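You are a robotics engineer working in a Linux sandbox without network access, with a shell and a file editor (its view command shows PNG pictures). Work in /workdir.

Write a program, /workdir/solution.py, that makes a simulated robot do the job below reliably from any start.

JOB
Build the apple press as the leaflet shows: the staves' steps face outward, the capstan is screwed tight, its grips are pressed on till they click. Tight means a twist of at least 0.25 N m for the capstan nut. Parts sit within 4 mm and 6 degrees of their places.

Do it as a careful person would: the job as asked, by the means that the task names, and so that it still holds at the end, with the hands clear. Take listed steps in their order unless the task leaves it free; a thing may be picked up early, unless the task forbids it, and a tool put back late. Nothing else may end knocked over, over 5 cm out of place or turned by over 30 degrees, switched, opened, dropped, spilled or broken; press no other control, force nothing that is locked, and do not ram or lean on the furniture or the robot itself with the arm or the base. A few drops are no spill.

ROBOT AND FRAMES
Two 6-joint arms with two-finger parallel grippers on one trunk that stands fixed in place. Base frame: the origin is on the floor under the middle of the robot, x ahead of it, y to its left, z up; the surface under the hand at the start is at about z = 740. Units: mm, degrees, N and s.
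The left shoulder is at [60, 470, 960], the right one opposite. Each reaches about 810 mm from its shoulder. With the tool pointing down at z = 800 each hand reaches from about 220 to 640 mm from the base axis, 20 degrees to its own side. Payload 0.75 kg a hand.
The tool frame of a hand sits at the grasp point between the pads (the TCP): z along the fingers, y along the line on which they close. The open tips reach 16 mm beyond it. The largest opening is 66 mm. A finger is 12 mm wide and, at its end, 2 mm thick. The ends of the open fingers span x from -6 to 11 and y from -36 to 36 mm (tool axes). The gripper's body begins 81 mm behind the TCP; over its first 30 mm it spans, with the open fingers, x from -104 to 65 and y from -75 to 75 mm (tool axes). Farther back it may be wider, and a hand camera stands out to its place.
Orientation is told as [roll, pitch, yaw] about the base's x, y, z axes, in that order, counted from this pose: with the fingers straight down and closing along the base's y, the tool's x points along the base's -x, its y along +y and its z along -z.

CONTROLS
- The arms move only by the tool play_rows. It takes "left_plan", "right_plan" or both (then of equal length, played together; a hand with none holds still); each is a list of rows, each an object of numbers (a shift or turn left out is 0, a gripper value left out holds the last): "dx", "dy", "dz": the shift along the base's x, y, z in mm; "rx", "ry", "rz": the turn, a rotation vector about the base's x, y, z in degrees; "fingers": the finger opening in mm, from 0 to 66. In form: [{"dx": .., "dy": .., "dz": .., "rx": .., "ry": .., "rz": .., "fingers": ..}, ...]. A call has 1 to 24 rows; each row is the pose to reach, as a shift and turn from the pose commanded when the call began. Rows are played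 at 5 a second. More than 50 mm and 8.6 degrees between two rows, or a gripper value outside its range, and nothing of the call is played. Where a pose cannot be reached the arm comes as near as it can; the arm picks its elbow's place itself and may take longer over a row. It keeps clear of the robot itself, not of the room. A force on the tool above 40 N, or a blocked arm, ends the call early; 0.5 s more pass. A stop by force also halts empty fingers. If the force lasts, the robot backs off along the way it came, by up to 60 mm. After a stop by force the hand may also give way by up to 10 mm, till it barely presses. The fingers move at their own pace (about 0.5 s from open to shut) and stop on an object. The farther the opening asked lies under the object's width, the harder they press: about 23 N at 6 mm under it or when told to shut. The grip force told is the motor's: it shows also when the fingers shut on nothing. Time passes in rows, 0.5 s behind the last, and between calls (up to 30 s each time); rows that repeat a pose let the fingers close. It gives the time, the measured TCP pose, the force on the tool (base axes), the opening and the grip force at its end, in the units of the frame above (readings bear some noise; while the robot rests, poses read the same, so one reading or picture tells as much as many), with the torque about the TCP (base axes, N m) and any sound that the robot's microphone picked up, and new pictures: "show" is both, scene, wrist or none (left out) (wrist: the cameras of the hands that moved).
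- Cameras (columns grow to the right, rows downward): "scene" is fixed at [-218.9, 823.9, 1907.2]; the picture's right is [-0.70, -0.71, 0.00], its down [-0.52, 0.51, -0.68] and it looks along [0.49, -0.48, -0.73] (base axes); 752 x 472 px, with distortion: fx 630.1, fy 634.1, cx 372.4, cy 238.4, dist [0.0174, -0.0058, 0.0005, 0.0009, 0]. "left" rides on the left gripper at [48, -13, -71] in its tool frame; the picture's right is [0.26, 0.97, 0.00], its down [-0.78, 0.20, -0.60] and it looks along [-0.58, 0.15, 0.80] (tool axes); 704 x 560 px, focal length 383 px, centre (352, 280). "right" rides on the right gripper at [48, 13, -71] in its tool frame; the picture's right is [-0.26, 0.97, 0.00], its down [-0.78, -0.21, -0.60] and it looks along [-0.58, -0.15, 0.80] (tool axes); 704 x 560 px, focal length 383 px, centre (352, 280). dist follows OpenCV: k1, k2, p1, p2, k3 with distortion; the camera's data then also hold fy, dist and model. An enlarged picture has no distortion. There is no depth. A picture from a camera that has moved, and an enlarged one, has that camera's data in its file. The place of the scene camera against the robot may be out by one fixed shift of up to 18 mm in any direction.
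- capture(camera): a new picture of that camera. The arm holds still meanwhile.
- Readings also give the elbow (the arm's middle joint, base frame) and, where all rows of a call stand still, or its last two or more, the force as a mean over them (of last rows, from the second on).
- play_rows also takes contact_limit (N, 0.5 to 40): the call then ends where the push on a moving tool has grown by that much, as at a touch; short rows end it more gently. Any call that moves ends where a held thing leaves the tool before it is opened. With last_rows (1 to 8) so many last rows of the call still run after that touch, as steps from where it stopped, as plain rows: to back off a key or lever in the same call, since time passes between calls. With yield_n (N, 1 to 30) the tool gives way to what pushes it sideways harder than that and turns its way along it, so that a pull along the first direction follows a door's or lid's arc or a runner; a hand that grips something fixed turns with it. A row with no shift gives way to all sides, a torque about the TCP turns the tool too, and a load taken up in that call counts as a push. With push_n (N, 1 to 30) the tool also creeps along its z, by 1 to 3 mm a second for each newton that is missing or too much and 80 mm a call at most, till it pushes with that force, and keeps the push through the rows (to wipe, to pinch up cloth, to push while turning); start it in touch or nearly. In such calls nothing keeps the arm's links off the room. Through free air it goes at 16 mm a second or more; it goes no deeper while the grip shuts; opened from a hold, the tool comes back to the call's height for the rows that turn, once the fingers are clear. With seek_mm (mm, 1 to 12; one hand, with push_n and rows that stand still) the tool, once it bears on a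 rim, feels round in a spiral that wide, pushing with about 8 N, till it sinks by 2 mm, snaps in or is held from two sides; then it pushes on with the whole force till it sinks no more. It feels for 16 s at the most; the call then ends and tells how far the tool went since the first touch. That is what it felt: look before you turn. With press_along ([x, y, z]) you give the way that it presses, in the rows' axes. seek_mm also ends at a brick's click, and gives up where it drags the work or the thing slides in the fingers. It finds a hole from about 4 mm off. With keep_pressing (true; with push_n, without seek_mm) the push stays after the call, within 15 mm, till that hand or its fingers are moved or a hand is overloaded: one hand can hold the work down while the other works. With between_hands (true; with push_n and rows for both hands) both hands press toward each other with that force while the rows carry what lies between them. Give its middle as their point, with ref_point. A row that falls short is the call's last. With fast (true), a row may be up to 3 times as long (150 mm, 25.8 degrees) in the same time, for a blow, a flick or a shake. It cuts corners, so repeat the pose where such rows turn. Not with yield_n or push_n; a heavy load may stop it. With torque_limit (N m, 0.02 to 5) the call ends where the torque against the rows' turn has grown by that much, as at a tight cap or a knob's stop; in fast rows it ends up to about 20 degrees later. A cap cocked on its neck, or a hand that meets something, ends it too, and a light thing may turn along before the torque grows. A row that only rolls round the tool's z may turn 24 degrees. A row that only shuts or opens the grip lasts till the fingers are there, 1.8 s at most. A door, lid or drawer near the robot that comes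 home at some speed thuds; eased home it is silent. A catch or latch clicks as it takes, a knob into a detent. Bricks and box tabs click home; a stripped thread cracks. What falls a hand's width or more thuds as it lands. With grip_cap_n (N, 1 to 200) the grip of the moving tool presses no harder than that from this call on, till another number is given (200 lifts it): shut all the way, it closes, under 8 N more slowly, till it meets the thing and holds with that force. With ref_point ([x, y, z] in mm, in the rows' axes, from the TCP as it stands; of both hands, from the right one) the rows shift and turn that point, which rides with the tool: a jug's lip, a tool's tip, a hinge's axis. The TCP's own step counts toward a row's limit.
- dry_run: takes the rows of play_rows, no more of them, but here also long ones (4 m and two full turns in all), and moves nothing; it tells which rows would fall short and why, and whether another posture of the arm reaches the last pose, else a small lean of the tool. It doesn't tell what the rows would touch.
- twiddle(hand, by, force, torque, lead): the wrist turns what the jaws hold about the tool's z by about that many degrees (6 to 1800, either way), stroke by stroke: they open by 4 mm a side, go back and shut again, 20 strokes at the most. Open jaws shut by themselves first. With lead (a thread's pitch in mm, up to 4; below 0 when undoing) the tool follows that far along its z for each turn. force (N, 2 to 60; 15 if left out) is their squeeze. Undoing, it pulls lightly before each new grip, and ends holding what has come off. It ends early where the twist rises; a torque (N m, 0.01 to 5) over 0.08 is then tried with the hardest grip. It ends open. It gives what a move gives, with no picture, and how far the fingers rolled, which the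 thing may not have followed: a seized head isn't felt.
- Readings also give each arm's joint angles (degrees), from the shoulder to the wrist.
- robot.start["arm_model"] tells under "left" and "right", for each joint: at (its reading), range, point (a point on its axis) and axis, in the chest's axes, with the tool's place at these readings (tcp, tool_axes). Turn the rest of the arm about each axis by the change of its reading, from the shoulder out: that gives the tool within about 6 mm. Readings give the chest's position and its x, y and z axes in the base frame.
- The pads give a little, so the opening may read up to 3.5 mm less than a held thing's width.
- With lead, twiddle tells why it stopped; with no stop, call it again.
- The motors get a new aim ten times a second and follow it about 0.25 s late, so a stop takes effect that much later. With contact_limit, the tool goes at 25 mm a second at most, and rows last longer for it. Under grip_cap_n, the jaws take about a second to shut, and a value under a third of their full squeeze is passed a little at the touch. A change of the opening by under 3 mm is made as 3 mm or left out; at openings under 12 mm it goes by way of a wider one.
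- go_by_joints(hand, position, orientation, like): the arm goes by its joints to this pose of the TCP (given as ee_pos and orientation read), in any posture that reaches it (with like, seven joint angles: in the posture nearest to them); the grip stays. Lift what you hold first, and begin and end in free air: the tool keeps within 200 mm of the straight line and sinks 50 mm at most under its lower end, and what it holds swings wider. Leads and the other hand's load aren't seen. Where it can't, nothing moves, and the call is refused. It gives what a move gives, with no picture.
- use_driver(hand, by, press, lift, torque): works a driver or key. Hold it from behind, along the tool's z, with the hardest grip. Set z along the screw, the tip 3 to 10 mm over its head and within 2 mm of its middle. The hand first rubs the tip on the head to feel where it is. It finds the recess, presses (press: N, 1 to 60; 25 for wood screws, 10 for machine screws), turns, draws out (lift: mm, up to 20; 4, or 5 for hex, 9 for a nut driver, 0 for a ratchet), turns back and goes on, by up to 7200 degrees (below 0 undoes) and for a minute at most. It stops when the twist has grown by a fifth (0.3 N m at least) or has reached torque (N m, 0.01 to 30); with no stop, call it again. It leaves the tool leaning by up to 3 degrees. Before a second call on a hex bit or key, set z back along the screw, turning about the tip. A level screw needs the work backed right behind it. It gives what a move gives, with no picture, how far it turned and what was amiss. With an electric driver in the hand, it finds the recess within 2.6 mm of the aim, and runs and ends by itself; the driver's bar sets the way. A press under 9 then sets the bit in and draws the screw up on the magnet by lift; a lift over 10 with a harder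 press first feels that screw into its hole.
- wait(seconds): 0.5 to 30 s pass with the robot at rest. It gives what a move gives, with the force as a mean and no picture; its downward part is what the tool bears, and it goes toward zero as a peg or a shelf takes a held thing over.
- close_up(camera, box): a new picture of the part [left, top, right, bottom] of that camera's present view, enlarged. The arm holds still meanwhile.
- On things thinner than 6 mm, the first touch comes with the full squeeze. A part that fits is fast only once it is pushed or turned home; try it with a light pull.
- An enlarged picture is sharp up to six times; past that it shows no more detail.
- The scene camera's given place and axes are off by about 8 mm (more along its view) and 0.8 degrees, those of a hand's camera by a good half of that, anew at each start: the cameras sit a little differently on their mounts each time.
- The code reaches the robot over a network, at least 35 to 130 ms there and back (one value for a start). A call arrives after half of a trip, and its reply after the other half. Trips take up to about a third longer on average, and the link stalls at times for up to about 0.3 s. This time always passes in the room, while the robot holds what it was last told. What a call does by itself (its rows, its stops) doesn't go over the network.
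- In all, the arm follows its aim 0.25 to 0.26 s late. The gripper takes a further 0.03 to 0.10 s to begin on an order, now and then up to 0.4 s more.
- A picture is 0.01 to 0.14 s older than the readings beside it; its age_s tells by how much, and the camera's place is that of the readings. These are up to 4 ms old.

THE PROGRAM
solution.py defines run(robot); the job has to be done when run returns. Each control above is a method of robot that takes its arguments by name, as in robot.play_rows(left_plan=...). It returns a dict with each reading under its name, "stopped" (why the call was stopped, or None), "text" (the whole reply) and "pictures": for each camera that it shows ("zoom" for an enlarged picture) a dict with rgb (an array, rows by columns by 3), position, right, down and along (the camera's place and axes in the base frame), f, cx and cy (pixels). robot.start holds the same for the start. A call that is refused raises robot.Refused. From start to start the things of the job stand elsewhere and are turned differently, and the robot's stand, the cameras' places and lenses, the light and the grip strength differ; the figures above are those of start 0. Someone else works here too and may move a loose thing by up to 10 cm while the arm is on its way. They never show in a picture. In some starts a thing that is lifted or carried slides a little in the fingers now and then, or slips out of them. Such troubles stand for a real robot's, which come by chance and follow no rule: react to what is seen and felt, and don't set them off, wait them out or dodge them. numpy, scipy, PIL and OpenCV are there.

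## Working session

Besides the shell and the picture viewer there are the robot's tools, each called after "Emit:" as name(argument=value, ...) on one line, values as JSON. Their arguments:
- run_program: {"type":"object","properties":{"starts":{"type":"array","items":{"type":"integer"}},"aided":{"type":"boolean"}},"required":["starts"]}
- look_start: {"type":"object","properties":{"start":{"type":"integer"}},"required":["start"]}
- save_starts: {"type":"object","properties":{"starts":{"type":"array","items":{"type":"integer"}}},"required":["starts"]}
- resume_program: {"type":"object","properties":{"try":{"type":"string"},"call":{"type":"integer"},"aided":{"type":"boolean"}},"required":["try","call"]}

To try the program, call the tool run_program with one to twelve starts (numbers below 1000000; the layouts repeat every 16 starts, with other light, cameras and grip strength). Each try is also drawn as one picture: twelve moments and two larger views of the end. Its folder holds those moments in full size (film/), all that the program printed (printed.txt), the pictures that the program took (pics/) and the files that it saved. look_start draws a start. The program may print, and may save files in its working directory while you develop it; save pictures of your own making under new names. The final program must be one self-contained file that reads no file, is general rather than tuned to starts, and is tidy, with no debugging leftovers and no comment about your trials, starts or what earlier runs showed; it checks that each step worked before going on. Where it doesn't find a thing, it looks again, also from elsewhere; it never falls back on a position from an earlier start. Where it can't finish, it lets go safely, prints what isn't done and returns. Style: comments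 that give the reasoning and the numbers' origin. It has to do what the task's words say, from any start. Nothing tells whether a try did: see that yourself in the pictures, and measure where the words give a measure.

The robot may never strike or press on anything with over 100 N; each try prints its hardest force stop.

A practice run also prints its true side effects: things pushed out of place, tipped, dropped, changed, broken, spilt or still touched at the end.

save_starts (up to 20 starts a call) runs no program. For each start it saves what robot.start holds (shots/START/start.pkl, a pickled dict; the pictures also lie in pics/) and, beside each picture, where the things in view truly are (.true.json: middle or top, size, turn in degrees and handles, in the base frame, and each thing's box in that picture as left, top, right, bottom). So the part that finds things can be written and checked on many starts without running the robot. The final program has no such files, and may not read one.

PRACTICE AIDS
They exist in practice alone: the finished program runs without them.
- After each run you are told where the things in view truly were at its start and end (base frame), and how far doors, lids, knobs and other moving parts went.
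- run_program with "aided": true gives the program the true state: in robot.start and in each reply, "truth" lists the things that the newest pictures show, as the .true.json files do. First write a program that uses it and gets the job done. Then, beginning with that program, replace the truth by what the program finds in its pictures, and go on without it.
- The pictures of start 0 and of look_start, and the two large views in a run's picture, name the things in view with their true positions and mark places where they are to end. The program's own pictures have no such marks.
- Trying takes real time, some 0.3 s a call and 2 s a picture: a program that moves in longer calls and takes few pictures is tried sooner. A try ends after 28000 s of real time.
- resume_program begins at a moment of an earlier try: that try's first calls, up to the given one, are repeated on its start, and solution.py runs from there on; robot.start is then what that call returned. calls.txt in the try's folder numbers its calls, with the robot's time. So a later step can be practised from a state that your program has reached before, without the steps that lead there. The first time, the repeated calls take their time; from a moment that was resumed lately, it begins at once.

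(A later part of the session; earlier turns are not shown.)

```bash
cd /workdir; cat src/90_job.py
```

```text
# ---------------------------------------------------------------- the job

SLOTS = turn(2, np.arange(8) * 45 * DEG) @ shift(SLOT_RADIUS)
NUT_START, NUT_SEAT, PITCH = 114.0, 102.7, 1.8  # on the spindle's cone, on the collar, and per turn
CRANK_RADIUS = 47.0  # between the nut's hub and the staves
TWIST = 600.0  # N mm: over twice what is asked, since it is known only to about a quarter


class Job(Handling):
    def __init__(self, robot):
        super().__init__(robot)
        self.done = 0

    def steps(self):
        """In the leaflet's order."""
        on_spindle = (STRAINER, BOARD, SPACER, SPACER, COLLAR)
        return ([("look over the table", self.prepare)]
                + [(f"put the {kind.name} on the spindle", partial(self.stack, kind)) for kind in on_spindle]
                + [(f"stand stave {number} in a slot", self.stand_stave) for number in range(1, 9)]
                + [("put the hoop on the staves", self.put_hoop), ("put the capstan nut on", self.put_nut),
                   ("screw the capstan nut tight", self.screw_down)]
                + [(f"press grip {number} on", self.put_grip) for number in (1, 2)] + [("try the nut again", self.try_nut)])

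    def work(self):
        try:
            for _, step in self.steps()[self.done:]:
                step()
                self.done += 1
        except Trouble as trouble:
            print(f"Giving up: {trouble}. Not done:", "; ".join(name for name, _ in self.steps()[self.done:]))
        for arm in self.arms.values():
            self.withdraw(arm)

    def placed(self, kind):
        return [part for part in self.built if part.kind is kind]

    def prepare(self):
        self.find_base()
        for arm in sorted(self.arms.values(), key=lambda arm: norm(arm.geometry.shoulder - self.base[:3, 3])):
            self.calibrate(arm)
        self.survey()

    def leave(self, arm, seat, rise):
        """Let go of a part over its seat and see that it has got there."""
        tool = arm.tool
        self.release(arm, self.built, seat, rise)
        part, doubt = self.built[-1], spread(1.5, 1.5, 3, 1.5, 1.5, 0.1 if self.built[-1].kind.sides == ROUND else 1.5)
        seen = self.refit(part, self.shoot(arm), doubt) or self.refit(part, self.look_at(arm, part.kind, self.base @ seat, tool), doubt)
        if not seen or apart(part.kind, part.frame, seat) > 4:
            print("NOT SEEN IN PLACE", seen, step_of(inverse(seat) @ part.frame))
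        part.frame = seat
        self.remap()

    def stack(self, kind):
        level = max((place(part.frame, part.kind.points)[:, 2].max() for part in self.built), default=0.0)
        entry = SPINDLE_TOP - level
        self.bring(kind, shift(z=level) @ kind.likes, entry, 2, partial(self.leave, rise=entry + 18))

    def stand_stave(self):
        """Fill the slot that would be hardest to get at with all the others filled."""
        empty = [slot for slot in SLOTS if all(apart(STAVE, slot, part.frame) > 20 for part in self.placed(STAVE))]

        def hardship(slot):
            relief = self.relief_of(self.things() + [(STAVE.shape, self.base @ other) for other in empty if other is not slot])
            return sum(min(self.leave_costs(arm, STAVE, self.base @ slot[None], 36, relief).min(), 6) for arm in self.arms.values())

        self.bring(STAVE, max(empty, key=hardship)[None], SLOT_TOP, 1, partial(self.leave, rise=36))

    def put_hoop(self):
        """The inner finger has no room beside a stave, so the hoop is let go half way down their tops."""
        self.bring(HOOP, shift(z=STAVE_STEP) @ HOOP.likes, STAVE_TOP - STAVE_STEP, 9, partial(self.leave, rise=34))

    def put_nut(self):
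        seats = shift(z=NUT_START) @ turn(2, np.arange(ROUND) * 2 * np.pi / ROUND)
        self.bring(NUT, seats, SPINDLE_TOP - NUT_START, -4, partial(self.leave, rise=35))

    # ---- the capstan nut

    def screw_down(self):
        """Push the bar round with a shut hand, half a turn a stroke, along the side on which the hand moves away from its shoulder.

        The hand leans back, so on the other side the finger's shank would meet the bar first.
        """
        nut, centre = self.placed(NUT)[0], self.base[:3, 3]
        arm = min(self.arms.values(), key=lambda arm: norm(arm.geometry.shoulder - centre))
        outward = shift(*centre) @ turn(2, np.arctan2(*(centre - arm.geometry.shoulder)[1::-1]))

        def tools(angles, level, lean):
            spots = shift(CRANK_RADIUS * np.cos(angles), CRANK_RADIUS * np.sin(angles), level)
            return outward @ spots @ TOOL_DOWN @ turn(1, -lean) @ shift(*-TIP)

        lean = next((lean for lean in np.arange(20, 50, 5) * DEG
                     if arm.strain(arm.geometry.joints(tools(0.0, NUT_START + 48, lean))) < 1.0), 50 * DEG)
        for _ in range(30):
            level = nut.frame[2, 3]
            # The finger comes down 28 degrees behind the bar and leaves it some 30 degrees past straight ahead.
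            first = (yaw_of(inverse(outward) @ self.base @ nut.frame) + 10 * DEG) % np.pi + 18 * DEG
            self.go(arm, arm.geometry.joints(tools(first, level + 45, lean)), 0)
            arm.slide(tools(first, level + 8, lean), 6)
            arm.settle(tools(first, level + 8, lean), TIP, 2.0, 2)
            if level > NUT_SEAT + 2.2:
                arc = np.linspace(first, -5 * DEG, int(first / (6 * DEG)) + 2)[1:]
                arm.follow(arm.geometry.joints(tools(arc, level + 8, lean)), free=False)
                tight = False
            else:
                tight = self.wind(arm, TIP, first + 5 * DEG, 14 * DEG)
            last = np.arctan2(*place(inverse(outward) @ arm.tool, TIP[None])[0, 1::-1]) % (2 * np.pi)
            arm.slide(tools(last + 12 * DEG, level + 8, lean), 4, free=False)
            arm.rise(40)
            turned = wrap(last - first + np.pi / 2) - np.pi / 2
            nut.frame = (shift(z=level + PITCH * turned / (2 * np.pi))
                         @ turn(2, yaw_of(inverse(self.base) @ outward) + last - (15 if tight else 27) * DEG))
            self.remap()
            if not self.refit(nut, self.shoot(arm), spread(0.5, 0.5, 2, 1, 1, 10)):
                print("NUT NOT SEEN")
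            if tight:
                return
        raise Trouble("the capstan nut doesn't get tight")

    def wind(self, arm, point, sweep, ahead):
        """Carry a point of the tool clockwise round the spindle by steps, feeling the twist; says whether the nut got tight.

        The bar lies ahead of the point by an angle. Each step is sized to add what force is still wanted.
        """
        start, force = arm.tool, 0.0
        spoke = (place(start, point[None])[0] - self.base[:3, 3]) * [1, 1, 0]
        lever, angle = norm(spoke) * np.cos(ahead), 0.0
        try:
            for _ in range(60):
                now = place(arm.tool, point[None])[0] - self.base[:3, 3]
                angle += wrap(np.arctan2(spoke[1], spoke[0]) - np.arctan2(now[1], now[0]) - angle)
                if angle > sweep or force * lever > TWIST:
                    break
                normal = np.cross(turn(2, -angle - ahead)[:3, :3] @ unit(spoke), UP)
                levers = normal @ arm.levers(point)
                lag = levers / arm.STIFFNESS
                step = min(0.6 * (TWIST / lever - force) * 1000 * (lag @ levers) / lever + 2 * DEG, 10 * DEG)
                aim = arm.geometry.joints(shift(*(turn(2, -angle - step)[:3, :3] @ spoke - spoke)) @ start) + force * lag
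                arm.follow(aim[None], free=False)
                force = max(normal @ arm.felt(point, aim), 0)
        except Stopped:
            return force * lever > TWIST / 2
        arm.push(point, np.zeros(3))
        return force * lever > TWIST

    def put_grip(self):
        """The fingers slip at about 18 N, less than a grip may need, so it is set on its pin and pressed from above."""
        nut = self.placed(NUT)[0]
        pins = [pin for pin in shift(np.array([PIN_RADIUS, -PIN_RADIUS]), 0, BAR_TOP)
                if all(norm((nut.frame @ pin - grip.frame)[:3, 3]) > 20 for grip in self.placed(GRIP))]
        self.heard.clear()
        self.bring(GRIP, np.concatenate([pin @ GRIP.likes for pin in pins]), PIN_TOP - BAR_TOP, 0, partial(self.leave, rise=35), nut)
        for _ in range(3):
            if "snap" not in self.heard:
                self.press(place(self.base @ self.built[-1].frame, np.array([[0, 0, GRIP_TOP + 2]]))[0], (8, 14, 20, 26, 32))
        if "snap" not in self.heard:
            raise Trouble("the grip doesn't click")

    def cheapest(self, tools, gap, extra=lambda arm: 0):
        """The arm and the index of the tool pose that is least awkward to come down on."""
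        costs = {arm: self.pose_costs(arm, tools, [gap], 30, self.relief) + extra(arm) for arm in self.arms.values()}
        arm = min(costs, key=lambda arm: costs[arm].min())
        if costs[arm].min() == np.inf:
            raise Trouble("no hand can get there")
        return arm, costs[arm].argmin()

    def press(self, spot, forces):
        """Press straight down on a spot with the corner of a shut hand, harder and harder till something snaps."""
        leans = np.tile(np.r_[-70:0:10, 10:80:10], ROUND) * DEG
        corners = TIP + 6 * np.sign(leans)[:, None] * [-1, 0, 0]
        tools = shift(*spot) @ np.repeat(GRIP.likes, len(leans) // ROUND, 0) @ TOOL_DOWN @ turn(1, leans) @ shift(*-corners.T)
        arm, best = self.cheapest(shift(z=8) @ tools, 0, lambda arm: abs(leans))
        self.go(arm, arm.geometry.joints(shift(z=25) @ tools[best]), 0)
        try:
            arm.slide(shift(z=5) @ tools[best], 5)
            arm.settle(shift(z=5) @ tools[best], corners[best], 1.0)
            arm.slide(shift(z=-3) @ tools[best], 2, free=False)
            for force in forces:
                if "snap" not in self.heard:
                    arm.push(corners[best], -force * UP)
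        except Stopped as stop:
            print(stop)
        arm.rise(30)

    def try_nut(self):
        """Pressing the grips on can ease the nut, so take hold of one and draw it tight again."""
        frames = self.base @ np.array([grip.frame for grip in self.placed(GRIP)])
        tools = (frames[:, None, None] @ GRIP.likes[:, None] @ GRIP.grasps[0]).reshape(-1, 4, 4)
        spokes = unit((tools[:, :3, 3] + tools[:, :3, :3] @ PAD - self.base[:3, 3]) * [1, 1, 0])
        # A push across the arm's reach is the one that is felt best.
        arm, best = self.cheapest(tools, taking_gap(25), lambda arm: 1 - abs(spokes @ unit(self.base[:3, 3] - arm.geometry.shoulder)))
        self.go(arm, arm.geometry.joints(shift(z=35) @ tools[best]), taking_gap(25))
        self.pinch(arm, tools[best], 25)
        tight = self.wind(arm, PAD, 25 * DEG, 0.0)
        arm.set_fingers(taking_gap(25), 4)
        arm.rise(35)
        if not tight:
            raise Trouble("the capstan nut doesn't get tight")


def run(robot):
    Job(robot).work()
```

```bash
cd /workdir; cat src/80_handling.py
```

```text
# ---------------------------------------------------------------- choosing grasps

class Grasp:
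    """A plan to move a part: who takes it, how, and to which pose it is brought."""

    def __init__(self, cost, arm, part, in_hand, width, goal):
        self.cost, self.arm, self.part, self.in_hand, self.width, self.goal = cost, arm, part, in_hand, width, goal
        self.final = True  # else the goal is a spot on the table, for a fresh grasp

    @property
    def tool(self):
        return self.part.frame @ inverse(self.in_hand)


def taking_gap(width):
    return np.minimum(width + 16, OPEN)


def leaving_gap(width):
    return np.minimum(width + 8, OPEN)


class Planner(Cell):
    """All last approaches are vertical, so that the height map need only be asked at their lowest pose."""

    def pose_costs(self, arm, tools, gaps, rise, relief):
        """How awkward it is to come down on each tool pose from a height; infinite if it can't be done."""
        low, high = arm.geometry.joints(tools), arm.geometry.joints(shift(z=rise) @ tools)
        possible = (arm.allows(low) & arm.allows(high) & (arm.distance(low, high) < 150 + 3 * rise)
                    & (abs(tools[..., 2, 1]) < 0.2) & (tools[..., 2, 2] < 0.3))
        costs = np.full(possible.shape, np.inf)
        if possible.any():
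            low, high = low[possible], high[possible]
            fingers, rest = np.min([self.bodies[arm.hand].room(relief, low, np.broadcast_to(gap, possible.shape)[possible])
                                    for gap in gaps], 0)
            costs[possible] = np.where((fingers > 0.5) & (rest > 2), 3 * np.exp(-fingers / 2.5) + 4 * np.exp(-rest / 5)
                                       + np.maximum(arm.strain(low), arm.strain(high)) + 0.5 * (1 + tools[possible][:, 2, 2]), np.inf)
        return costs

    def take_costs(self, arm, part):
        """Per like pose of the part and per grasp."""
        grasps, widths = part.kind.grasps
        return self.pose_costs(arm, part.frame @ part.kind.likes[:, None] @ grasps, [taking_gap(widths)], 50, self.relief)

    def leave_costs(self, arm, kind, goals, rise, relief):
        grasps, widths = kind.grasps
        return self.pose_costs(arm, goals[:, None] @ grasps, [widths, leaving_gap(widths)], rise, relief)

    @staticmethod
    def best_grasp(arm, part, take, goals, leave):
        total = take.min(0) + leave.min(0)
        grasp, kind = total.argmin(), part.kind
        like = kind.likes[take[:, grasp].argmin()]
        return Grasp(total[grasp], arm, part, inverse(like @ kind.grasps[0][grasp]), kind.grasps[1][grasp],
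                     goals[leave[:, grasp].argmin()] @ inverse(like))

    def plan(self, parts, goals, rise):
        """The best way to bring one of these parts to one of the goals, or else to a spot from which it can be brought there."""
        kind, arms = parts[0].kind, self.arms.values()
        takes = {(arm, part): self.take_costs(arm, part) for arm in arms for part in parts}
        leaves = {arm: self.leave_costs(arm, kind, goals, rise, self.relief) for arm in arms}
        best = min((self.best_grasp(arm, part, take, goals, leaves[arm]) for (arm, part), take in takes.items()),
                   key=lambda plan: plan.cost)
        if best.cost > 4:
            first, part = min(takes, key=lambda key: takes[key].min())
            second = min(leaves, key=lambda arm: leaves[arm].min())
            for spot in self.free_spots(kind, first, second):
                spot = spot @ kind.likes
                there = {arm: self.leave_costs(arm, kind, spot, 50, self.relief) for arm in (first, second)}
                relay = self.best_grasp(first, part, takes[first, part], spot, there[first])
                onward = (there[second].min(0) + leaves[second].min(0)).min()
                # Each further grasp is a further risk. A move that leads nowhere is still better than none.
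                relay.cost, relay.final = max(relay.cost, min(onward, 20)) + 2, False
                best = min(best, relay, key=lambda plan: plan.cost)
        if best.cost == np.inf:
            raise Trouble(f"no grasp brings the {kind.name} to its place")
        return best

    def free_spots(self, kind, *arms):
        """Poses on clear table, in easy reach of these arms, in which a part can be laid down."""
        low, high = self.area
        radius = norm(place(kind.rests[0], kind.points)[:, :2]).max()
        spots = level_grid(low + radius + 15, high, self.table, 15).reshape(-1, 3)
        ring = np.linspace(0, radius + 5, 5)[:, None, None] * turn(2, np.arange(16) * np.pi / 8)[:, :3, 0]
        spots = spots[(self.relief.height(spots[:, None] + ring.reshape(-1, 3), 9) <= self.table).all(1)]
        reach = np.max([abs(norm((spots - arm.geometry.shoulder)[:, :2]) - 420) for arm in arms], 0)
        spots = distinct(spots[np.argsort(reach)], 45, 12)
        turns = 1 if kind.sides == ROUND and kind.rests[0][2, 2] > 0.9 else 4
        return [shift(*spot) @ turn(2, RANDOM.uniform(0, 2 * np.pi)) @ kind.rests[0] for spot in spots for _ in range(turns)]

    def easiest(self, arm, goals, rise):
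        """Of several goals, the one best reached with the part as it now sits in the fingers."""
        tools = shift(z=3) @ goals @ inverse(arm.held.frame)
        costs = (self.pose_costs(arm, tools, [arm.gap, leaving_gap(arm.gap)], rise, self.relief)
                 + arm.distance(arm.geometry.joints(tools), arm.joints) / 300)
        if costs.min() == np.inf:
            raise Trouble(f"the {arm.held.kind.name} sits too badly in the fingers")
        return goals[costs.argmin()]


# ---------------------------------------------------------------- taking and setting down

def apart(kind, first, second):
    """How far any point of a part lies from where it would be at another pose."""
    return norm(place(first, kind.points) - place(second, kind.points)).max(-1)


class Handling(Planner):
    """Moves parts, and deals with those that have been moved or have slipped."""

    def find(self, kind, near):
        """The loose parts of a kind; if one is unaccounted for, look round its last place, then all over the table."""
        points = level_grid(*self.area, self.table + 10, 30).reshape(-1, 3)
        for reach in (140, 300, np.inf, np.inf):
            if not self.missing()[kind]:
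                break
            self.observe(self.scan(points[norm((points - near)[:, :2]) < reach]))
        parts = [part for part in self.loose if part.kind is kind]
        if not parts:
            raise Trouble(f"the {kind.name} isn't to be found")
        return parts

    def look_at(self, arm, kind, frame, tool):
        """A picture of a part from a pose a little behind and above a tool pose, where the arm errs as it will there."""
        back, up, side = RANDOM.uniform([0, 15, -25], [100, 90, 25], (150, 3)).T
        joints = arm.geometry.joints(shift(z=up) @ tool @ shift(0, side, -back))
        joints = joints[arm.allows(joints)]
        joints = joints[self.bodies[arm.hand].clearance(self.relief, joints, OPEN) > 10]
        if not len(joints):
            joints = self.nearest(arm, vantage_points(arm, frame[:3, 3], (180, 320), (45, 90)))[None]
        upper = place(frame, kind.points[kind.normals @ frame[2, :3] > -0.1])
        seen = in_view(arm, joints, upper[::len(upper) // 60 + 1], self.relief).mean(1)
        away = norm(arm.geometry.tool(joints)[:, :3, 3] - tool[:3, 3])
        self.go(arm, joints[np.argmax(seen - away / 600 - 0.1 * arm.strain(joints))], OPEN)
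        return self.shoot(arm)

    def approach(self, plan):
        """Come to just above the grasp, measuring the part from farther off and again from there."""
        arm, part, kind = plan.arm, plan.part, plan.part.kind
        picture, planned = self.look_at(arm, kind, part.frame, plan.tool), part.frame
        frame = measure(kind, [picture.covered(self.things([part]))], planned, 3, 3, 0.15)
        if frame is None:
            self.loose.remove(part)
        else:
            part.frame = frame
        self.remap()
        if self.observe([picture], part) or frame is None or apart(kind, frame, planned) > 8:
            raise Trouble(f"things round the {kind.name} aren't where they were")
        self.go(arm, arm.geometry.joints(shift(z=30) @ plan.tool), taking_gap(plan.width))
        fit = fit_shape(kind.shape, [self.shoot(arm).covered(self.things([part]))], frame, resting_doubt(kind, frame, 1, 1))
        if fit.count > 40 and fit.share < 0.3:
            raise Trouble(f"the {kind.name} has moved")

    def pinch(self, arm, tool, width):
        """Come straight down to a tool pose and close on something of this width."""
        arm.slide(shift(z=8) @ tool)
        arm.settle(shift(z=8) @ tool, PAD, 1.2)
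        arm.slide(tool, 3)
        arm.settle(tool, PAD, 1.0, 2)
        arm.set_fingers(0, 5)
        gap = arm.gap
        if not -4 < gap - width < 2.5:  # the pads give, so the gap reads up to 3.5 mm under the width
            arm.set_fingers(taking_gap(width))
            raise Trouble(f"the {arm.hand} fingers closed to {gap:.0f} mm, not {width:.0f}")

    def take(self, plan):
        arm, part = plan.arm, plan.part
        self.approach(plan)
        self.pinch(arm, plan.tool, plan.width)
        in_hand = inverse(arm.tool) @ part.frame
        arm.held = Part(part.kind, shift(y=(plan.in_hand - in_hand)[1, 3]) @ in_hand)  # the pads centre it
        self.loose.remove(part)
        self.remap()
        arm.rise(35, 6)

    def check_hold(self, arm):
        """Measure how the part sits in the fingers. Gives the picture with the part covered."""
        picture, held = self.shoot(arm), arm.held
        tool = picture.frame @ inverse(self.calibration.mount(arm.hand))
        # The pads fix the part along their line; it may shift between them and swing about that line.
        lever = np.eye(6)
        lever[:3, 3:] = np.cross(np.eye(3), held.frame[:3, 3] - PAD).T
        for slide, swing in ((1.5, 2.5), (5, 12)):
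            doubt = respread(lever @ spread(slide, 0.6, slide, 1.5, swing, 1.5) @ lever.T, held.frame)
            fit = fit_shape(held.kind.shape, [picture.covered(self.things())], tool @ held.frame, doubt)
            if fit.share > 0.5:
                held.frame = inverse(tool) @ fit.frame
                return picture.covered([(held.kind.shape, fit.frame)])
        raise Trouble(f"the {held.kind.name} can't be made out in the fingers")

    def sight_support(self, arm, picture, support):
        """Measure what the held part goes on in the same picture as the part, so that the arm's errors drop out."""
        if support is None:
            self.sight_base(picture.covered(self.things()[1:]), self.base, self.calibration.base_doubt(arm.hand, arm.readings))
        else:
            self.refit(support, picture, spread(2, 2, 2, 1, 1, 2.5))

    def refit(self, part, picture, doubt):
        """Measure a part on the press anew; says whether it was seen."""
        fit = fit_shape(part.kind.shape, [picture.covered(self.things([part]))], self.base @ part.frame, doubt)
        if fit.share < 0.47 or fit.count < 30:
            return False
        part.frame = inverse(self.base) @ fit.frame
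        self.remap()
        return True

    def insert(self, plan, seats, entry, rest, support=None):
        """Lower the held part to rest mm above one of its seats, and give that seat in the base's frame.

        Seats are given on the support, or else on the base. Entry is the height over a seat at which the part first engages.
        """
        arm, held = plan.arm, plan.arm.held

        def goals():
            return self.base @ (np.eye(4) if support is None else support.frame) @ seats

        def tool_at(rise, offset=(0, 0)):
            return shift(*offset, rise) @ goals()[chosen] @ inverse(held.frame)

        chosen = apart(held.kind, goals(), plan.goal).argmin()
        self.go(arm, arm.geometry.joints(tool_at(entry + 18)))
        # A picture tells least about distance, so further tries go along the line of sight first.
        sight = unit((arm.tool @ held.frame - arm.tool @ arm.geometry.mount)[:2, 3])
        for along, across in ((0, 0), (0, 0), (2, 0), (-2, 0), (0, 2), (0, -2), (4, 0), (-4, 0)):
            offset = along * sight + across * sight[::-1] * [1, -1]
            for _ in range(3):
                before = tool_at(0)
                self.sight_support(arm, self.check_hold(arm), support)
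                if apart(held.kind, held.frame, plan.in_hand) > 6:
                    chosen = apart(held.kind, goals(), self.easiest(arm, shift(z=rest) @ goals(), entry + 10)).argmin()
                if apart(held.kind, tool_at(0) @ held.frame, before @ held.frame) < 4:
                    break
                self.go(arm, arm.geometry.joints(tool_at(entry + 14)))
            arm.slide(tool_at(entry + 5, offset), 4)
            arm.settle(tool_at(entry + 5, offset), held.frame[:3, 3])
            arm.slide(tool_at(max(entry - 9, rest), offset), 2, free=False)
            if (arm.tool @ held.frame - goals()[chosen])[2, 3] < entry - 4:
                arm.slide(tool_at(rest), 5, free=False)
                return inverse(self.base) @ goals()[chosen]
            arm.slide(tool_at(entry + 14), 4, free=False)
        raise Trouble(f"the {held.kind.name} doesn't go in")

    def lay_down(self, arm, spot):
        """Set the held part on the table."""
        held = arm.held
        self.go(arm, arm.geometry.joints(shift(z=25) @ spot @ inverse(held.frame)))
        self.check_hold(arm)
        tool = spot @ inverse(held.frame)
        arm.slide(shift(z=6) @ tool, 5)
        arm.settle(shift(z=6) @ tool, held.frame[:3, 3], 2.0)
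        arm.slide(shift(z=-3) @ tool, 1.5, free=False)
        spot = pose(spot[:3, :3], np.r_[(arm.tool @ held.frame)[:2, 3], spot[2, 3]])
        self.release(arm, self.loose, spot, 40)

    def release(self, arm, parts, frame, rise):
        """Let go of the held part, which then is one of these parts and at this pose."""
        arm.set_fingers(leaving_gap(arm.gap + 1), 4)
        parts.append(Part(arm.held.kind, frame))
        arm.held = None
        self.remap()
        arm.rise(rise)

    def recover(self, arm):
        """After a trouble, leave a hand empty and in free air."""
        for _ in range(3):
            try:
                arm.set_fingers(None)
                if arm.held and arm.gap < 1:
                    arm.held = None
                arm.rise(50)
                if arm.held:
                    self.lay_down(arm, self.easiest(arm, np.array(self.free_spots(arm.held.kind, arm)), 30))
                return
            except Trouble as trouble:
                print(trouble)

    def bring(self, kind, seats, entry, rest, finish, support=None):
        """Take a part of a kind to one of its seats and finish it there; after a trouble, start again."""
        near = self.base[:3, 3]
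        for _ in range(10):
            goals = self.base @ (np.eye(4) if support is None else support.frame) @ seats
            plan = self.plan(self.find(kind, near), shift(z=rest) @ goals, entry - rest + 18)
            try:
                self.take(plan)
                if not plan.final:
                    self.lay_down(plan.arm, plan.goal)
                    continue
                return finish(plan.arm, self.insert(plan, seats, entry, rest, support))
            except Trouble as trouble:
                print(trouble)
                near = plan.arm.tool[:3, 3]
                self.recover(plan.arm)
        raise Trouble(f"the {kind.name} couldn't be put in its place")
```

```bash
cd /workdir; cat src/70_cell.py src/60_space.py
```

```text
# ---------------------------------------------------------------- the work cell

TABLE = 740.0  # as told; the calibration says where it truly is
# The part of the table in the arms' reach, from the press, which is bolted to its middle.
NEAR_CORNER, FAR_CORNER = np.array([-235, -660]), np.array([300, 520])
WALL = -830.0  # to the right of the press
LEAFLET_HEIGHT = 290.0
# What there is to find, the largest first, since each find is masked out of the next search.
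PARTS = {BOARD: 1, STRAINER: 1, HOOP: 1, NUT: 1, SPACER: 2, COLLAR: 1, GRIP: 2, STAVE: 8}


class Part:
    def __init__(self, kind, frame):
        self.kind, self.frame = kind, frame

    @property
    def middle(self):
        return place(self.frame, self.kind.shape.middle[None])[0]


class Cell:
    """The two arms, and what is known of the things around them."""

    def __init__(self, robot):
        self.robot = robot
        self.calibration = Calibration({hand: Geometry(robot.start, hand) for hand in HANDS}, [500, 50, TABLE + BOWL_FLOOR])
        self.heard = set()  # the words for the sounds that the microphone picked up
        self.arms = {hand: Arm(robot, hand, self.calibration, self.heard) for hand in HANDS}
        self.bodies = {hand: Body(arm) for hand, arm in self.arms.items()}
        self.shots = deque(maxlen=60)  # the latest pictures, as they came
        self.away = set()
        self.rack = None
        self.loose, self.built = [], []  # built parts have their poses in the base's frame
        # Till the table has been looked at, all of it counts as taller than the press, and its far side as tall as the leaflet.
        self.blocks = roofs([200, 680], 1000, -800, 800, [TABLE + 200, TABLE + LEAFLET_HEIGHT])
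        self.remap()

    @property
    def base(self):
        return self.calibration.base()

    @property
    def table(self):
        return self.base[2, 3] - BOWL_FLOOR

    def things(self, without=()):
        """Shape and pose of the press as it stands, the rack and the loose parts."""
        return ([(BASE, self.base)] + [(RACK, self.rack)] * (self.rack is not None)
                + [(part.kind.shape, self.base @ part.frame) for part in self.built if part not in without]
                + [(part.kind.shape, part.frame) for part in self.loose if part not in without])

    def relief_of(self, things):
        wall = roofs(0, 1200, -1200, self.base[1, 3] + WALL, 1700)
        return Relief(self.table, things + [(self.blocks + wall, np.eye(4))])

    def remap(self):
        self.relief = self.relief_of(self.things())

    # ---- moving and looking

    def go(self, arm, joints, fingers=None):
        """Bring an arm to a posture by a free way, with the other one out on its own side."""
        for other in self.arms.values():
            if other is not arm:
                self.withdraw(other)
        self.away.discard(arm.hand)
        cargo = place(arm.held.frame, arm.held.kind.points) if arm.held else np.zeros((0, 3))
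        route = self.bodies[arm.hand].route(self.relief, joints, max(arm.gap, fingers or 0), cargo)
        arm.travel(route, fingers, speed=25 if arm.held else 35)

    def withdraw(self, arm):
        if arm.hand not in self.away:
            home = np.array([0, -18, 98, 0, 85, 0]) * DEG
            arm.travel(self.bodies[arm.hand].route(self.relief, home, OPEN), OPEN, speed=40)
            self.away.add(arm.hand)

    def shoot(self, arm):
        data = self.robot.capture(camera=arm.hand)["pictures"][arm.hand]
        self.shots.append((arm.hand, data, arm.gap))
        return self.picture(*self.shots[-1])

    def picture(self, hand, data, gap):
        camera = self.calibration.camera(hand, self.calibration.read_joints(hand, data))
        return Picture(data, camera, finger_occluders(camera @ inverse(self.calibration.mount(hand)), gap))

    def free_postures(self, arm, joints, count):
        joints = joints[arm.strain(joints) < 1.0][:count]
        return joints[self.bodies[arm.hand].clearance(self.relief, joints, OPEN) > 15]

    def nearest(self, arm, joints):
        joints = self.free_postures(arm, joints[np.argsort(arm.distance(joints, arm.joints))], 200)
        if not len(joints):
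            raise Trouble(f"the {arm.hand} camera can't get a view")
        return joints[0]

    # ---- calibration

    def red_disc(self, picture):
        """The place where the picture looks most like the red base, and the share of the base that shows there."""
        grid = level_grid([265, -600], [800, 600], TABLE + BOWL_FLOOR + 15, 4)
        pixels = picture.project(grid)
        red, blue, _ = cv2.split(sample(picture.colour, pixels))
        evidence = sample(picture.clear, pixels) * (1.5 * ((red > 0.6) & (abs(blue) < 0.45 * red)) - 0.5)
        patch = cv2.getStructuringElement(cv2.MORPH_ELLIPSE, (51, 51)).astype(np.float32)
        share = cv2.filter2D(evidence, -1, patch / patch.sum(), borderType=cv2.BORDER_CONSTANT)
        best = np.unravel_index(share.argmax(), share.shape)
        return grid[best], share[best]

    def find_base(self):
        """Roughly where the base is, from the first pictures or else from looks along the table."""
        pictures = [self.picture(hand, self.robot.start["pictures"][hand], OPEN) for hand in HANDS]
        spot, share = max(map(self.red_disc, pictures), key=lambda found: found[1])
        for y in (100, -100, 300, -300, 450, -450):
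            if share > 0.25:
                self.calibration.expect(spot)
                return
            arm = self.arms["left" if y > 0 else "right"]
            self.go(arm, self.nearest(arm, vantage_points(arm, [480, y, TABLE], (380, 480), (50, 90))), OPEN)
            spot, share = self.red_disc(self.shoot(arm))
        raise Trouble("the press base isn't to be seen")

    def calibrate(self, arm):
        """Look at the base, each time from where the calibration is least sure, till it predicts what is seen."""
        calibration, hand, misses = self.calibration, arm.hand, 0
        for _ in range(24):
            good = calibration.count(hand)
            rim = place(self.base, np.array([[75.0, 0, 20], [-75, 0, 20], [0, 75, 20], [0, -75, 20]]))
            joints = vantage_points(arm, rim.mean(0), (240, 430), (36, 88), 12000)
            joints = self.free_postures(arm, joints[in_view(arm, joints, rim).all(1)], 150)
            if not len(joints):
                raise Trouble(f"the {hand} camera can't get a view of the base")
            doubts = np.sqrt(np.trace(calibration.base_doubt(hand, joints - arm.offsets)[:, :3, :3], axis1=1, axis2=2))
            if good >= 7 and doubts.max() < 1.0:
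                return
            self.go(arm, joints[np.argmax(np.log(doubts) - arm.distance(joints, arm.joints) / (4000 if good else 300))], OPEN)
            picture = self.shoot(arm)
            guess, doubt = self.base, calibration.base_doubt(hand, arm.readings)
            if not good:
                spot, share = self.red_disc(picture)
                guess, doubt = pose(guess[:3, :3], np.r_[spot[:2], guess[2, 3]]), spread(8, 8, 16, 3.5, 3.5, 7)
                if not calibration.views and share > 0.25:
                    calibration.expect(spot)
            seen = any(self.sight_base(picture, guess, doubt, tries) for tries in (1500, 6000))
            misses = 0 if seen else misses + 1
            if misses >= 3 and good < 4:  # an early view must have been wrong
                calibration.forget(hand)
        if calibration.count(hand) < 6:
            raise Trouble(f"the {hand} arm couldn't be calibrated on the base")

    def sight_base(self, picture, guess, doubt, tries=1000):
        """Fit the base in the latest picture and, if half its edges are found, add that to the calibration."""
        hand, data, _ = self.shots[-1]
        fit = fit_shape(BASE, [picture], guess, doubt, True, tries)
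        if fit.share < 0.5 or fit.count < 100:
            return False
        fit = refine(BASE, [picture], fit.frame, fit.frame, spread(5, 5, 5, 3, 3, 3), (0.8, 0.6, 0.6), True)
        return self.calibration.add(hand, self.calibration.read_joints(hand, data), inverse(picture.frame) @ fit.frame, fit.covariance)

    # ---- keeping track of the table

    @property
    def area(self):
        return self.base[:2, 3] + NEAR_CORNER, self.base[:2, 3] + FAR_CORNER

    def missing(self):
        """How many parts of each kind are unaccounted for."""
        held = [arm.held for arm in self.arms.values() if arm.held]
        return Counter(PARTS) - Counter(part.kind for part in self.loose + self.built + held)

    def scan(self, points, pictures=()):
        """Add pictures, from either arm, till they show nearly all of these points of the table from well above."""
        def well_seen(eyes):
            return (norm(eyes - points) < 560) & (unit(eyes - points)[..., 2] > 0.66)

        pictures, bare = list(pictures), self.relief_of(self.things()) if self.rack is not None else Relief(self.table, self.things())
        wanted = bare.height(points, 8) < self.table + 40
        for picture in pictures:
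            eye = picture.frame[:3, 3]
            wanted &= ~(picture.sees(points) & well_seen(eye) & bare.shows(eye, points))
        while wanted.any() and len(pictures) < 40:
            choices = []
            for arm in self.arms.values():
                joints = self.free_postures(arm, vantage_points(arm, points[wanted], (300, 480), (50, 90)), 100)
                eyes = (arm.geometry.tool(joints) @ self.calibration.mount(arm.hand))[:, None, :3, 3]
                seen = in_view(arm, joints, points, bare) & well_seen(eyes) & wanted
                cost = arm.distance(joints, arm.joints) / 2000 + 0.3 * (arm.hand in self.away)
                choices += [(count / (1 + price), arm, posture, view)
                            for count, price, posture, view in zip(seen.sum(1), cost, joints, seen)]
            _, arm, posture, view = max(choices, key=lambda choice: choice[0], default=(0, None, None, np.zeros(1)))
            if view.sum() <= len(points) / 200:
                break
            self.go(arm, posture, OPEN)
            pictures.append(self.shoot(arm))
            wanted &= ~view
        return pictures

    def survey(self):
        """The first look over the whole table, to which the calibration's pictures add much."""
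        points = level_grid(*self.area, self.table + 10, 30).reshape(-1, 3)
        pictures = self.scan(points, [self.picture(*shot) for shot in self.shots])
        for _ in range(3):
            self.find_rack(pictures)
            self.observe(pictures)
            if self.rack is not None:
                self.find_blocks(pictures)
                return
            pictures += self.scan(points)
        raise Trouble("the stave rack isn't to be seen")

    def find_rack(self, pictures):
        pictures = [picture.covered(self.things()) for picture in pictures]
        for frame in candidates(FULL_RACK, pictures, *self.area, self.table, 2):
            self.rack = measure(FULL_RACK, pictures, frame, 5, 4)
            if self.rack is not None:
                self.loose += [Part(STAVE, self.rack @ spot) for spot in RACK_PLACES]
                return

    def find_blocks(self, pictures):
        """Wherever no picture shows bare table and no known thing explains it, something as tall as the leaflet stands."""
        low, high = self.area
        grid = level_grid([self.base[0, 3] + 120, low[1] + 30], high + [150, 110], self.table, 5)
        painted, view = paint_map([picture.covered([]) for picture in pictures], "table", grid)
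        bare = cv2.morphologyEx(((painted > 0.5) & (view > 0)).any(0).astype(np.uint8), cv2.MORPH_OPEN, np.ones((3, 3)))
        hidden = (bare == 0) & (Relief(self.table, self.things()).height(grid, 8) <= self.table)
        hidden = cv2.morphologyEx(hidden.astype(np.uint8), cv2.MORPH_OPEN, np.ones((11, 11)))
        hidden = cv2.dilate(hidden, np.ones((3, 3)))
        hidden[-1] = 1
        # Each strip of the table counts as blocked from its first hidden point to the far edge.
        x, y, _ = grid[hidden.argmax(0), np.arange(grid.shape[1])].T
        self.blocks = roofs(x - 2.5, 1000, y - 2.5, y + 2.5, self.table + LEAFLET_HEIGHT)
        self.remap()

    def observe(self, pictures, measured=None):
        """Bring the loose parts, but for one just measured, up to date; says whether any has gone or turned up."""
        before, unseen = list(self.loose), []
        for part in (part for part in before if part is not measured):
            views = [paint_share(part.kind, picture.covered(self.things([part])), part.frame) for picture in pictures]
            painted = [painted for painted, visible in views if visible > 0.6]
            if not painted:
                unseen.append(part)
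            elif max(painted) < 0.42:
                self.loose.remove(part)
        pictures = [picture.covered(self.things()) for picture in pictures]
        for kind in PARTS:
            # A part that isn't in view where it was may have been moved into view.
            moved = [part for part in unseen if part.kind is kind and part.frame[2, 3] < self.table + 3 + 20 * (kind is GRIP)]
            count = self.missing()[kind] + len(moved)
            for frame in candidates(kind, pictures, *self.area, self.table, count + 2) if count else []:
                frame = measure(kind, pictures, frame, 4, 6) if self.missing()[kind] or moved else None
                if frame is None or any(norm(part.middle - Part(kind, frame).middle) < 10 for part in self.loose):
                    continue
                if not self.missing()[kind]:
                    moved.sort(key=lambda part: -norm(part.frame[:3, 3] - frame[:3, 3]))
                    self.loose.remove(moved.pop())
                self.loose.append(Part(kind, frame))
                pictures = [picture.covered([(kind.shape, frame)]) for picture in pictures]
        if self.loose != before:
            self.remap()
        return self.loose != before


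# ---------------------------------------------------------------- free space

class Relief:
    """The height of everything on the table, on a 1 mm grid, and the same grown sideways by several reaches."""

    CORNER, SIZE = np.array([150, -800]), np.array([850, 1600])
    REACHES = np.array([0, 1, 2, 3, 4, 6, 8, 11, 15, 20, 25])
    FAR = 25.0

    def __init__(self, table, things):
        self.table = table
        top = np.zeros(self.SIZE[::-1], np.int16)  # in quarter millimetres
        faces = [place(frame, shape.faces[shape.normals @ frame[2, :3] > 0.01]) for shape, frame in things]
        for face in sorted(np.concatenate(faces), key=lambda face: face[:, 2].max()):
            corners = np.round((face[:, :2] - self.CORNER) * 16).astype(np.int32)
            cv2.fillConvexPoly(top, corners, max(int(4 * (face[:, 2].max() - table)), 0), shift=4)
        layers = []
        for reach in range(self.REACHES[-1] + 1):
            if reach in self.REACHES:
                layers.append(top)
            top = cv2.dilate(top, cv2.getStructuringElement(cv2.MORPH_RECT if reach % 2 else cv2.MORPH_CROSS, (3, 3)))
        self.layers = cv2.merge(layers).reshape(-1, len(layers))

    def cells(self, points):
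        index = np.clip(points[..., :2] - self.CORNER + 0.5, 0, self.SIZE - 1).astype(np.int32)
        return index[..., 1] * self.SIZE[0] + index[..., 0]

    def height(self, points, layer=0):
        return self.table + self.layers[self.cells(points), layer] / 4

    def clearance(self, points):
        """Each point's distance from the nearest thing, up to FAR; below zero inside one."""
        cells, level = self.cells(points), points[..., 2] - self.table
        near = level - self.layers[cells, -1] / 4 < self.FAR
        above = (level[near, None] - self.layers[cells[near]] / 4).astype(np.float32)
        beside = np.hypot(np.maximum(above[:, 1:], 0), (self.REACHES[:-1] + 0.5).astype(np.float32)).min(1)
        result = np.full(level.shape, self.FAR)
        result[near] = np.minimum(np.minimum(above[:, 0], beside), self.FAR)
        return result

    def shows(self, eyes, points):
        """Whether the line from each point to its eye runs free."""
        heading = unit(eyes - points)[..., None, :]
        along = points[..., None, :] + heading * np.r_[8:60:5, 60:200:9][:, None]
        return (along[..., 2] > self.height(along)).all(-1)


class Body:
    """Points on an arm and what it carries, to try against a relief."""

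    def __init__(self, arm):
        self.arm = arm
        self.fingers = np.concatenate([finger.surface(5.0)[0] + [0, side * 1e-3, 0] for finger, side in zip(FINGERS, (1, -1))])
        self.palm = palm_shape(arm.hand).surface(11.0)[0]
        self.forearm = box(-28, 28, -32, 32, -200, 25).surface(22.0)[0]

    def room(self, relief, joints, gap):
        """At each posture, the fingers' clearance and that of the rest. The farther from the fingertips, the more room is kept."""
        _, _, wrist, _, tool = self.arm.geometry.links(joints)
        fingers = self.fingers + np.sign(self.fingers[:, 1:2]) * [0, 0.5, 0] * np.asarray(gap)[..., None, None]
        near, far = ((relief.clearance(place(tool, points)) - 0.03 * np.maximum(-points[..., 2], 0)).min(-1)
                     for points in (fingers, self.palm))
        return near, np.minimum(far, relief.clearance(place(wrist, self.forearm)).min(-1) - 8)

    def clearance(self, relief, joints, gap, cargo=np.zeros((0, 3))):
        """The least clearance at each posture, with points that the hand carries.

        The lowest 30 mm over the table count as taken, since a part may have been moved there unseen.
        """
        points = place(self.arm.geometry.tool(joints), np.r_[cargo, [TIP]])
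        return np.min([*self.room(relief, joints, gap), relief.clearance(points).min(-1),
                       points[..., 2].min(-1) - relief.table - 30], 0)

    def route(self, relief, goal, gap, cargo=np.zeros((0, 3)), margin=16.0):
        """Corners of a free way in joint space, from a road map whose legs are tried only when used."""
        arm, start = self.arm, self.arm.joints
        ends = np.array([start, goal])
        tight = self.clearance(relief, ends, gap, cargo) - 1.5

        def free(first, second):
            path = first + (second - first) * np.linspace(0, 1, int(arm.distance(first, second) / 12) + 3)[:, None]
            # Near an end that is itself in a tight place, the margin starts from what there is.
            needed = np.minimum((tight + 0.2 * arm.distance(path[:, None], ends)).min(1), margin)
            return (self.clearance(relief, path, gap, cargo) >= needed).all()

        if free(start, goal):
            return [goal]
        raised = [arm.geometry.joints(shift(z=rise) @ arm.geometry.tool(ends)) for rise in (30, 60, 100, 150, 220)]
        between = start + (goal - start) * RANDOM.uniform(-0.1, 1.1, (300, 1)).clip(0, 1)
        between += (RANDOM.normal([0, -12, 3, 0, -4, 0], [8, 12, 14, 12, 14, 14], (300, 6))
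                    * RANDOM.uniform(0.3, 1.5, (300, 1)) * DEG)
        nodes = np.concatenate(raised + [between])
        nodes = nodes[arm.allows(nodes)]
        nodes = np.r_[ends, nodes[self.clearance(relief, nodes, gap, cargo) > margin]]
        cost, tried = arm.distance(nodes[:, None], nodes) + 60, set()
        cost[0, 1] = np.inf
        for _ in range(500):
            before = dijkstra(cost, indices=0, return_predecessors=True)[1]
            chain = [1]
            while chain[0] > 0:
                chain.insert(0, before[chain[0]])
            if chain[0] < 0:
                break
            for leg in zip(chain, chain[1:]):
                if leg not in tried and not free(*nodes[list(leg)]):
                    cost[leg] = np.inf
                    break
                tried.add(leg)
            else:
                return list(nodes[chain[1:]])
        raise Trouble(f"the {arm.hand} arm finds no free way")


def finger_occluders(tool, gap):
    """The fingers, a little nearer to the camera and to each other than they are, so that their edges are hidden too."""
    return [(finger, tool @ shift(0.6, side * (gap / 2 - 0.7), 0.7)) for finger, side in zip(FINGERS, (1, -1))] + [
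        (finger, tool @ shift(0.6, side * (gap / 2 + 0.7), 0.7)) for finger, side in zip(FINGERS, (1, -1))]


def vantage_points(arm, targets, distances, elevations, count=4000):
    """Random reachable postures whose camera has one of the targets in the part of its picture above the fingers."""
    targets = np.atleast_2d(targets)
    targets = targets[RANDOM.integers(len(targets), size=count)]
    bearing, roll = RANDOM.uniform(-np.pi, np.pi, (2, count))
    looking = (pose(position=targets) @ turn(2, bearing) @ turn(1, (90 + RANDOM.uniform(*elevations, count)) * DEG)
               @ turn(2, roll) @ shift(z=-RANDOM.uniform(*distances, count)))
    cameras = looking @ turn(1, RANDOM.normal(0, 4, count) * DEG) @ turn(0, -RANDOM.uniform(12, 22, count) * DEG)
    joints = arm.geometry.joints(cameras @ inverse(arm.calibration.mount(arm.hand)))
    return joints[arm.allows(joints)]


def in_view(arm, joints, points, relief=None):
    """Per posture and point, whether the camera would show it past the open fingers."""
    mount, tools = arm.calibration.mount(arm.hand), arm.geometry.tool(joints)
    in_tool = place(inverse(tools), points)
    local = place(inverse(mount), in_tool)
    # The picture spans 0.92 and 0.73 of the distance to either side; a margin is left for the arm's errors.
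    seen = (abs(local[..., 0]) < 0.85 * local[..., 2]) & (abs(local[..., 1]) < 0.67 * local[..., 2])
    for finger, frame in finger_occluders(np.eye(4), OPEN - 6)[:2]:
        seen[seen] = ~finger.hides(mount[:3, 3] - frame[:3, 3], in_tool[seen] - frame[:3, 3])
    if relief:
        posture, point = np.nonzero(seen)
        seen[seen] = relief.shows((tools @ mount)[posture, :3, 3], points[point])
    return seen
```

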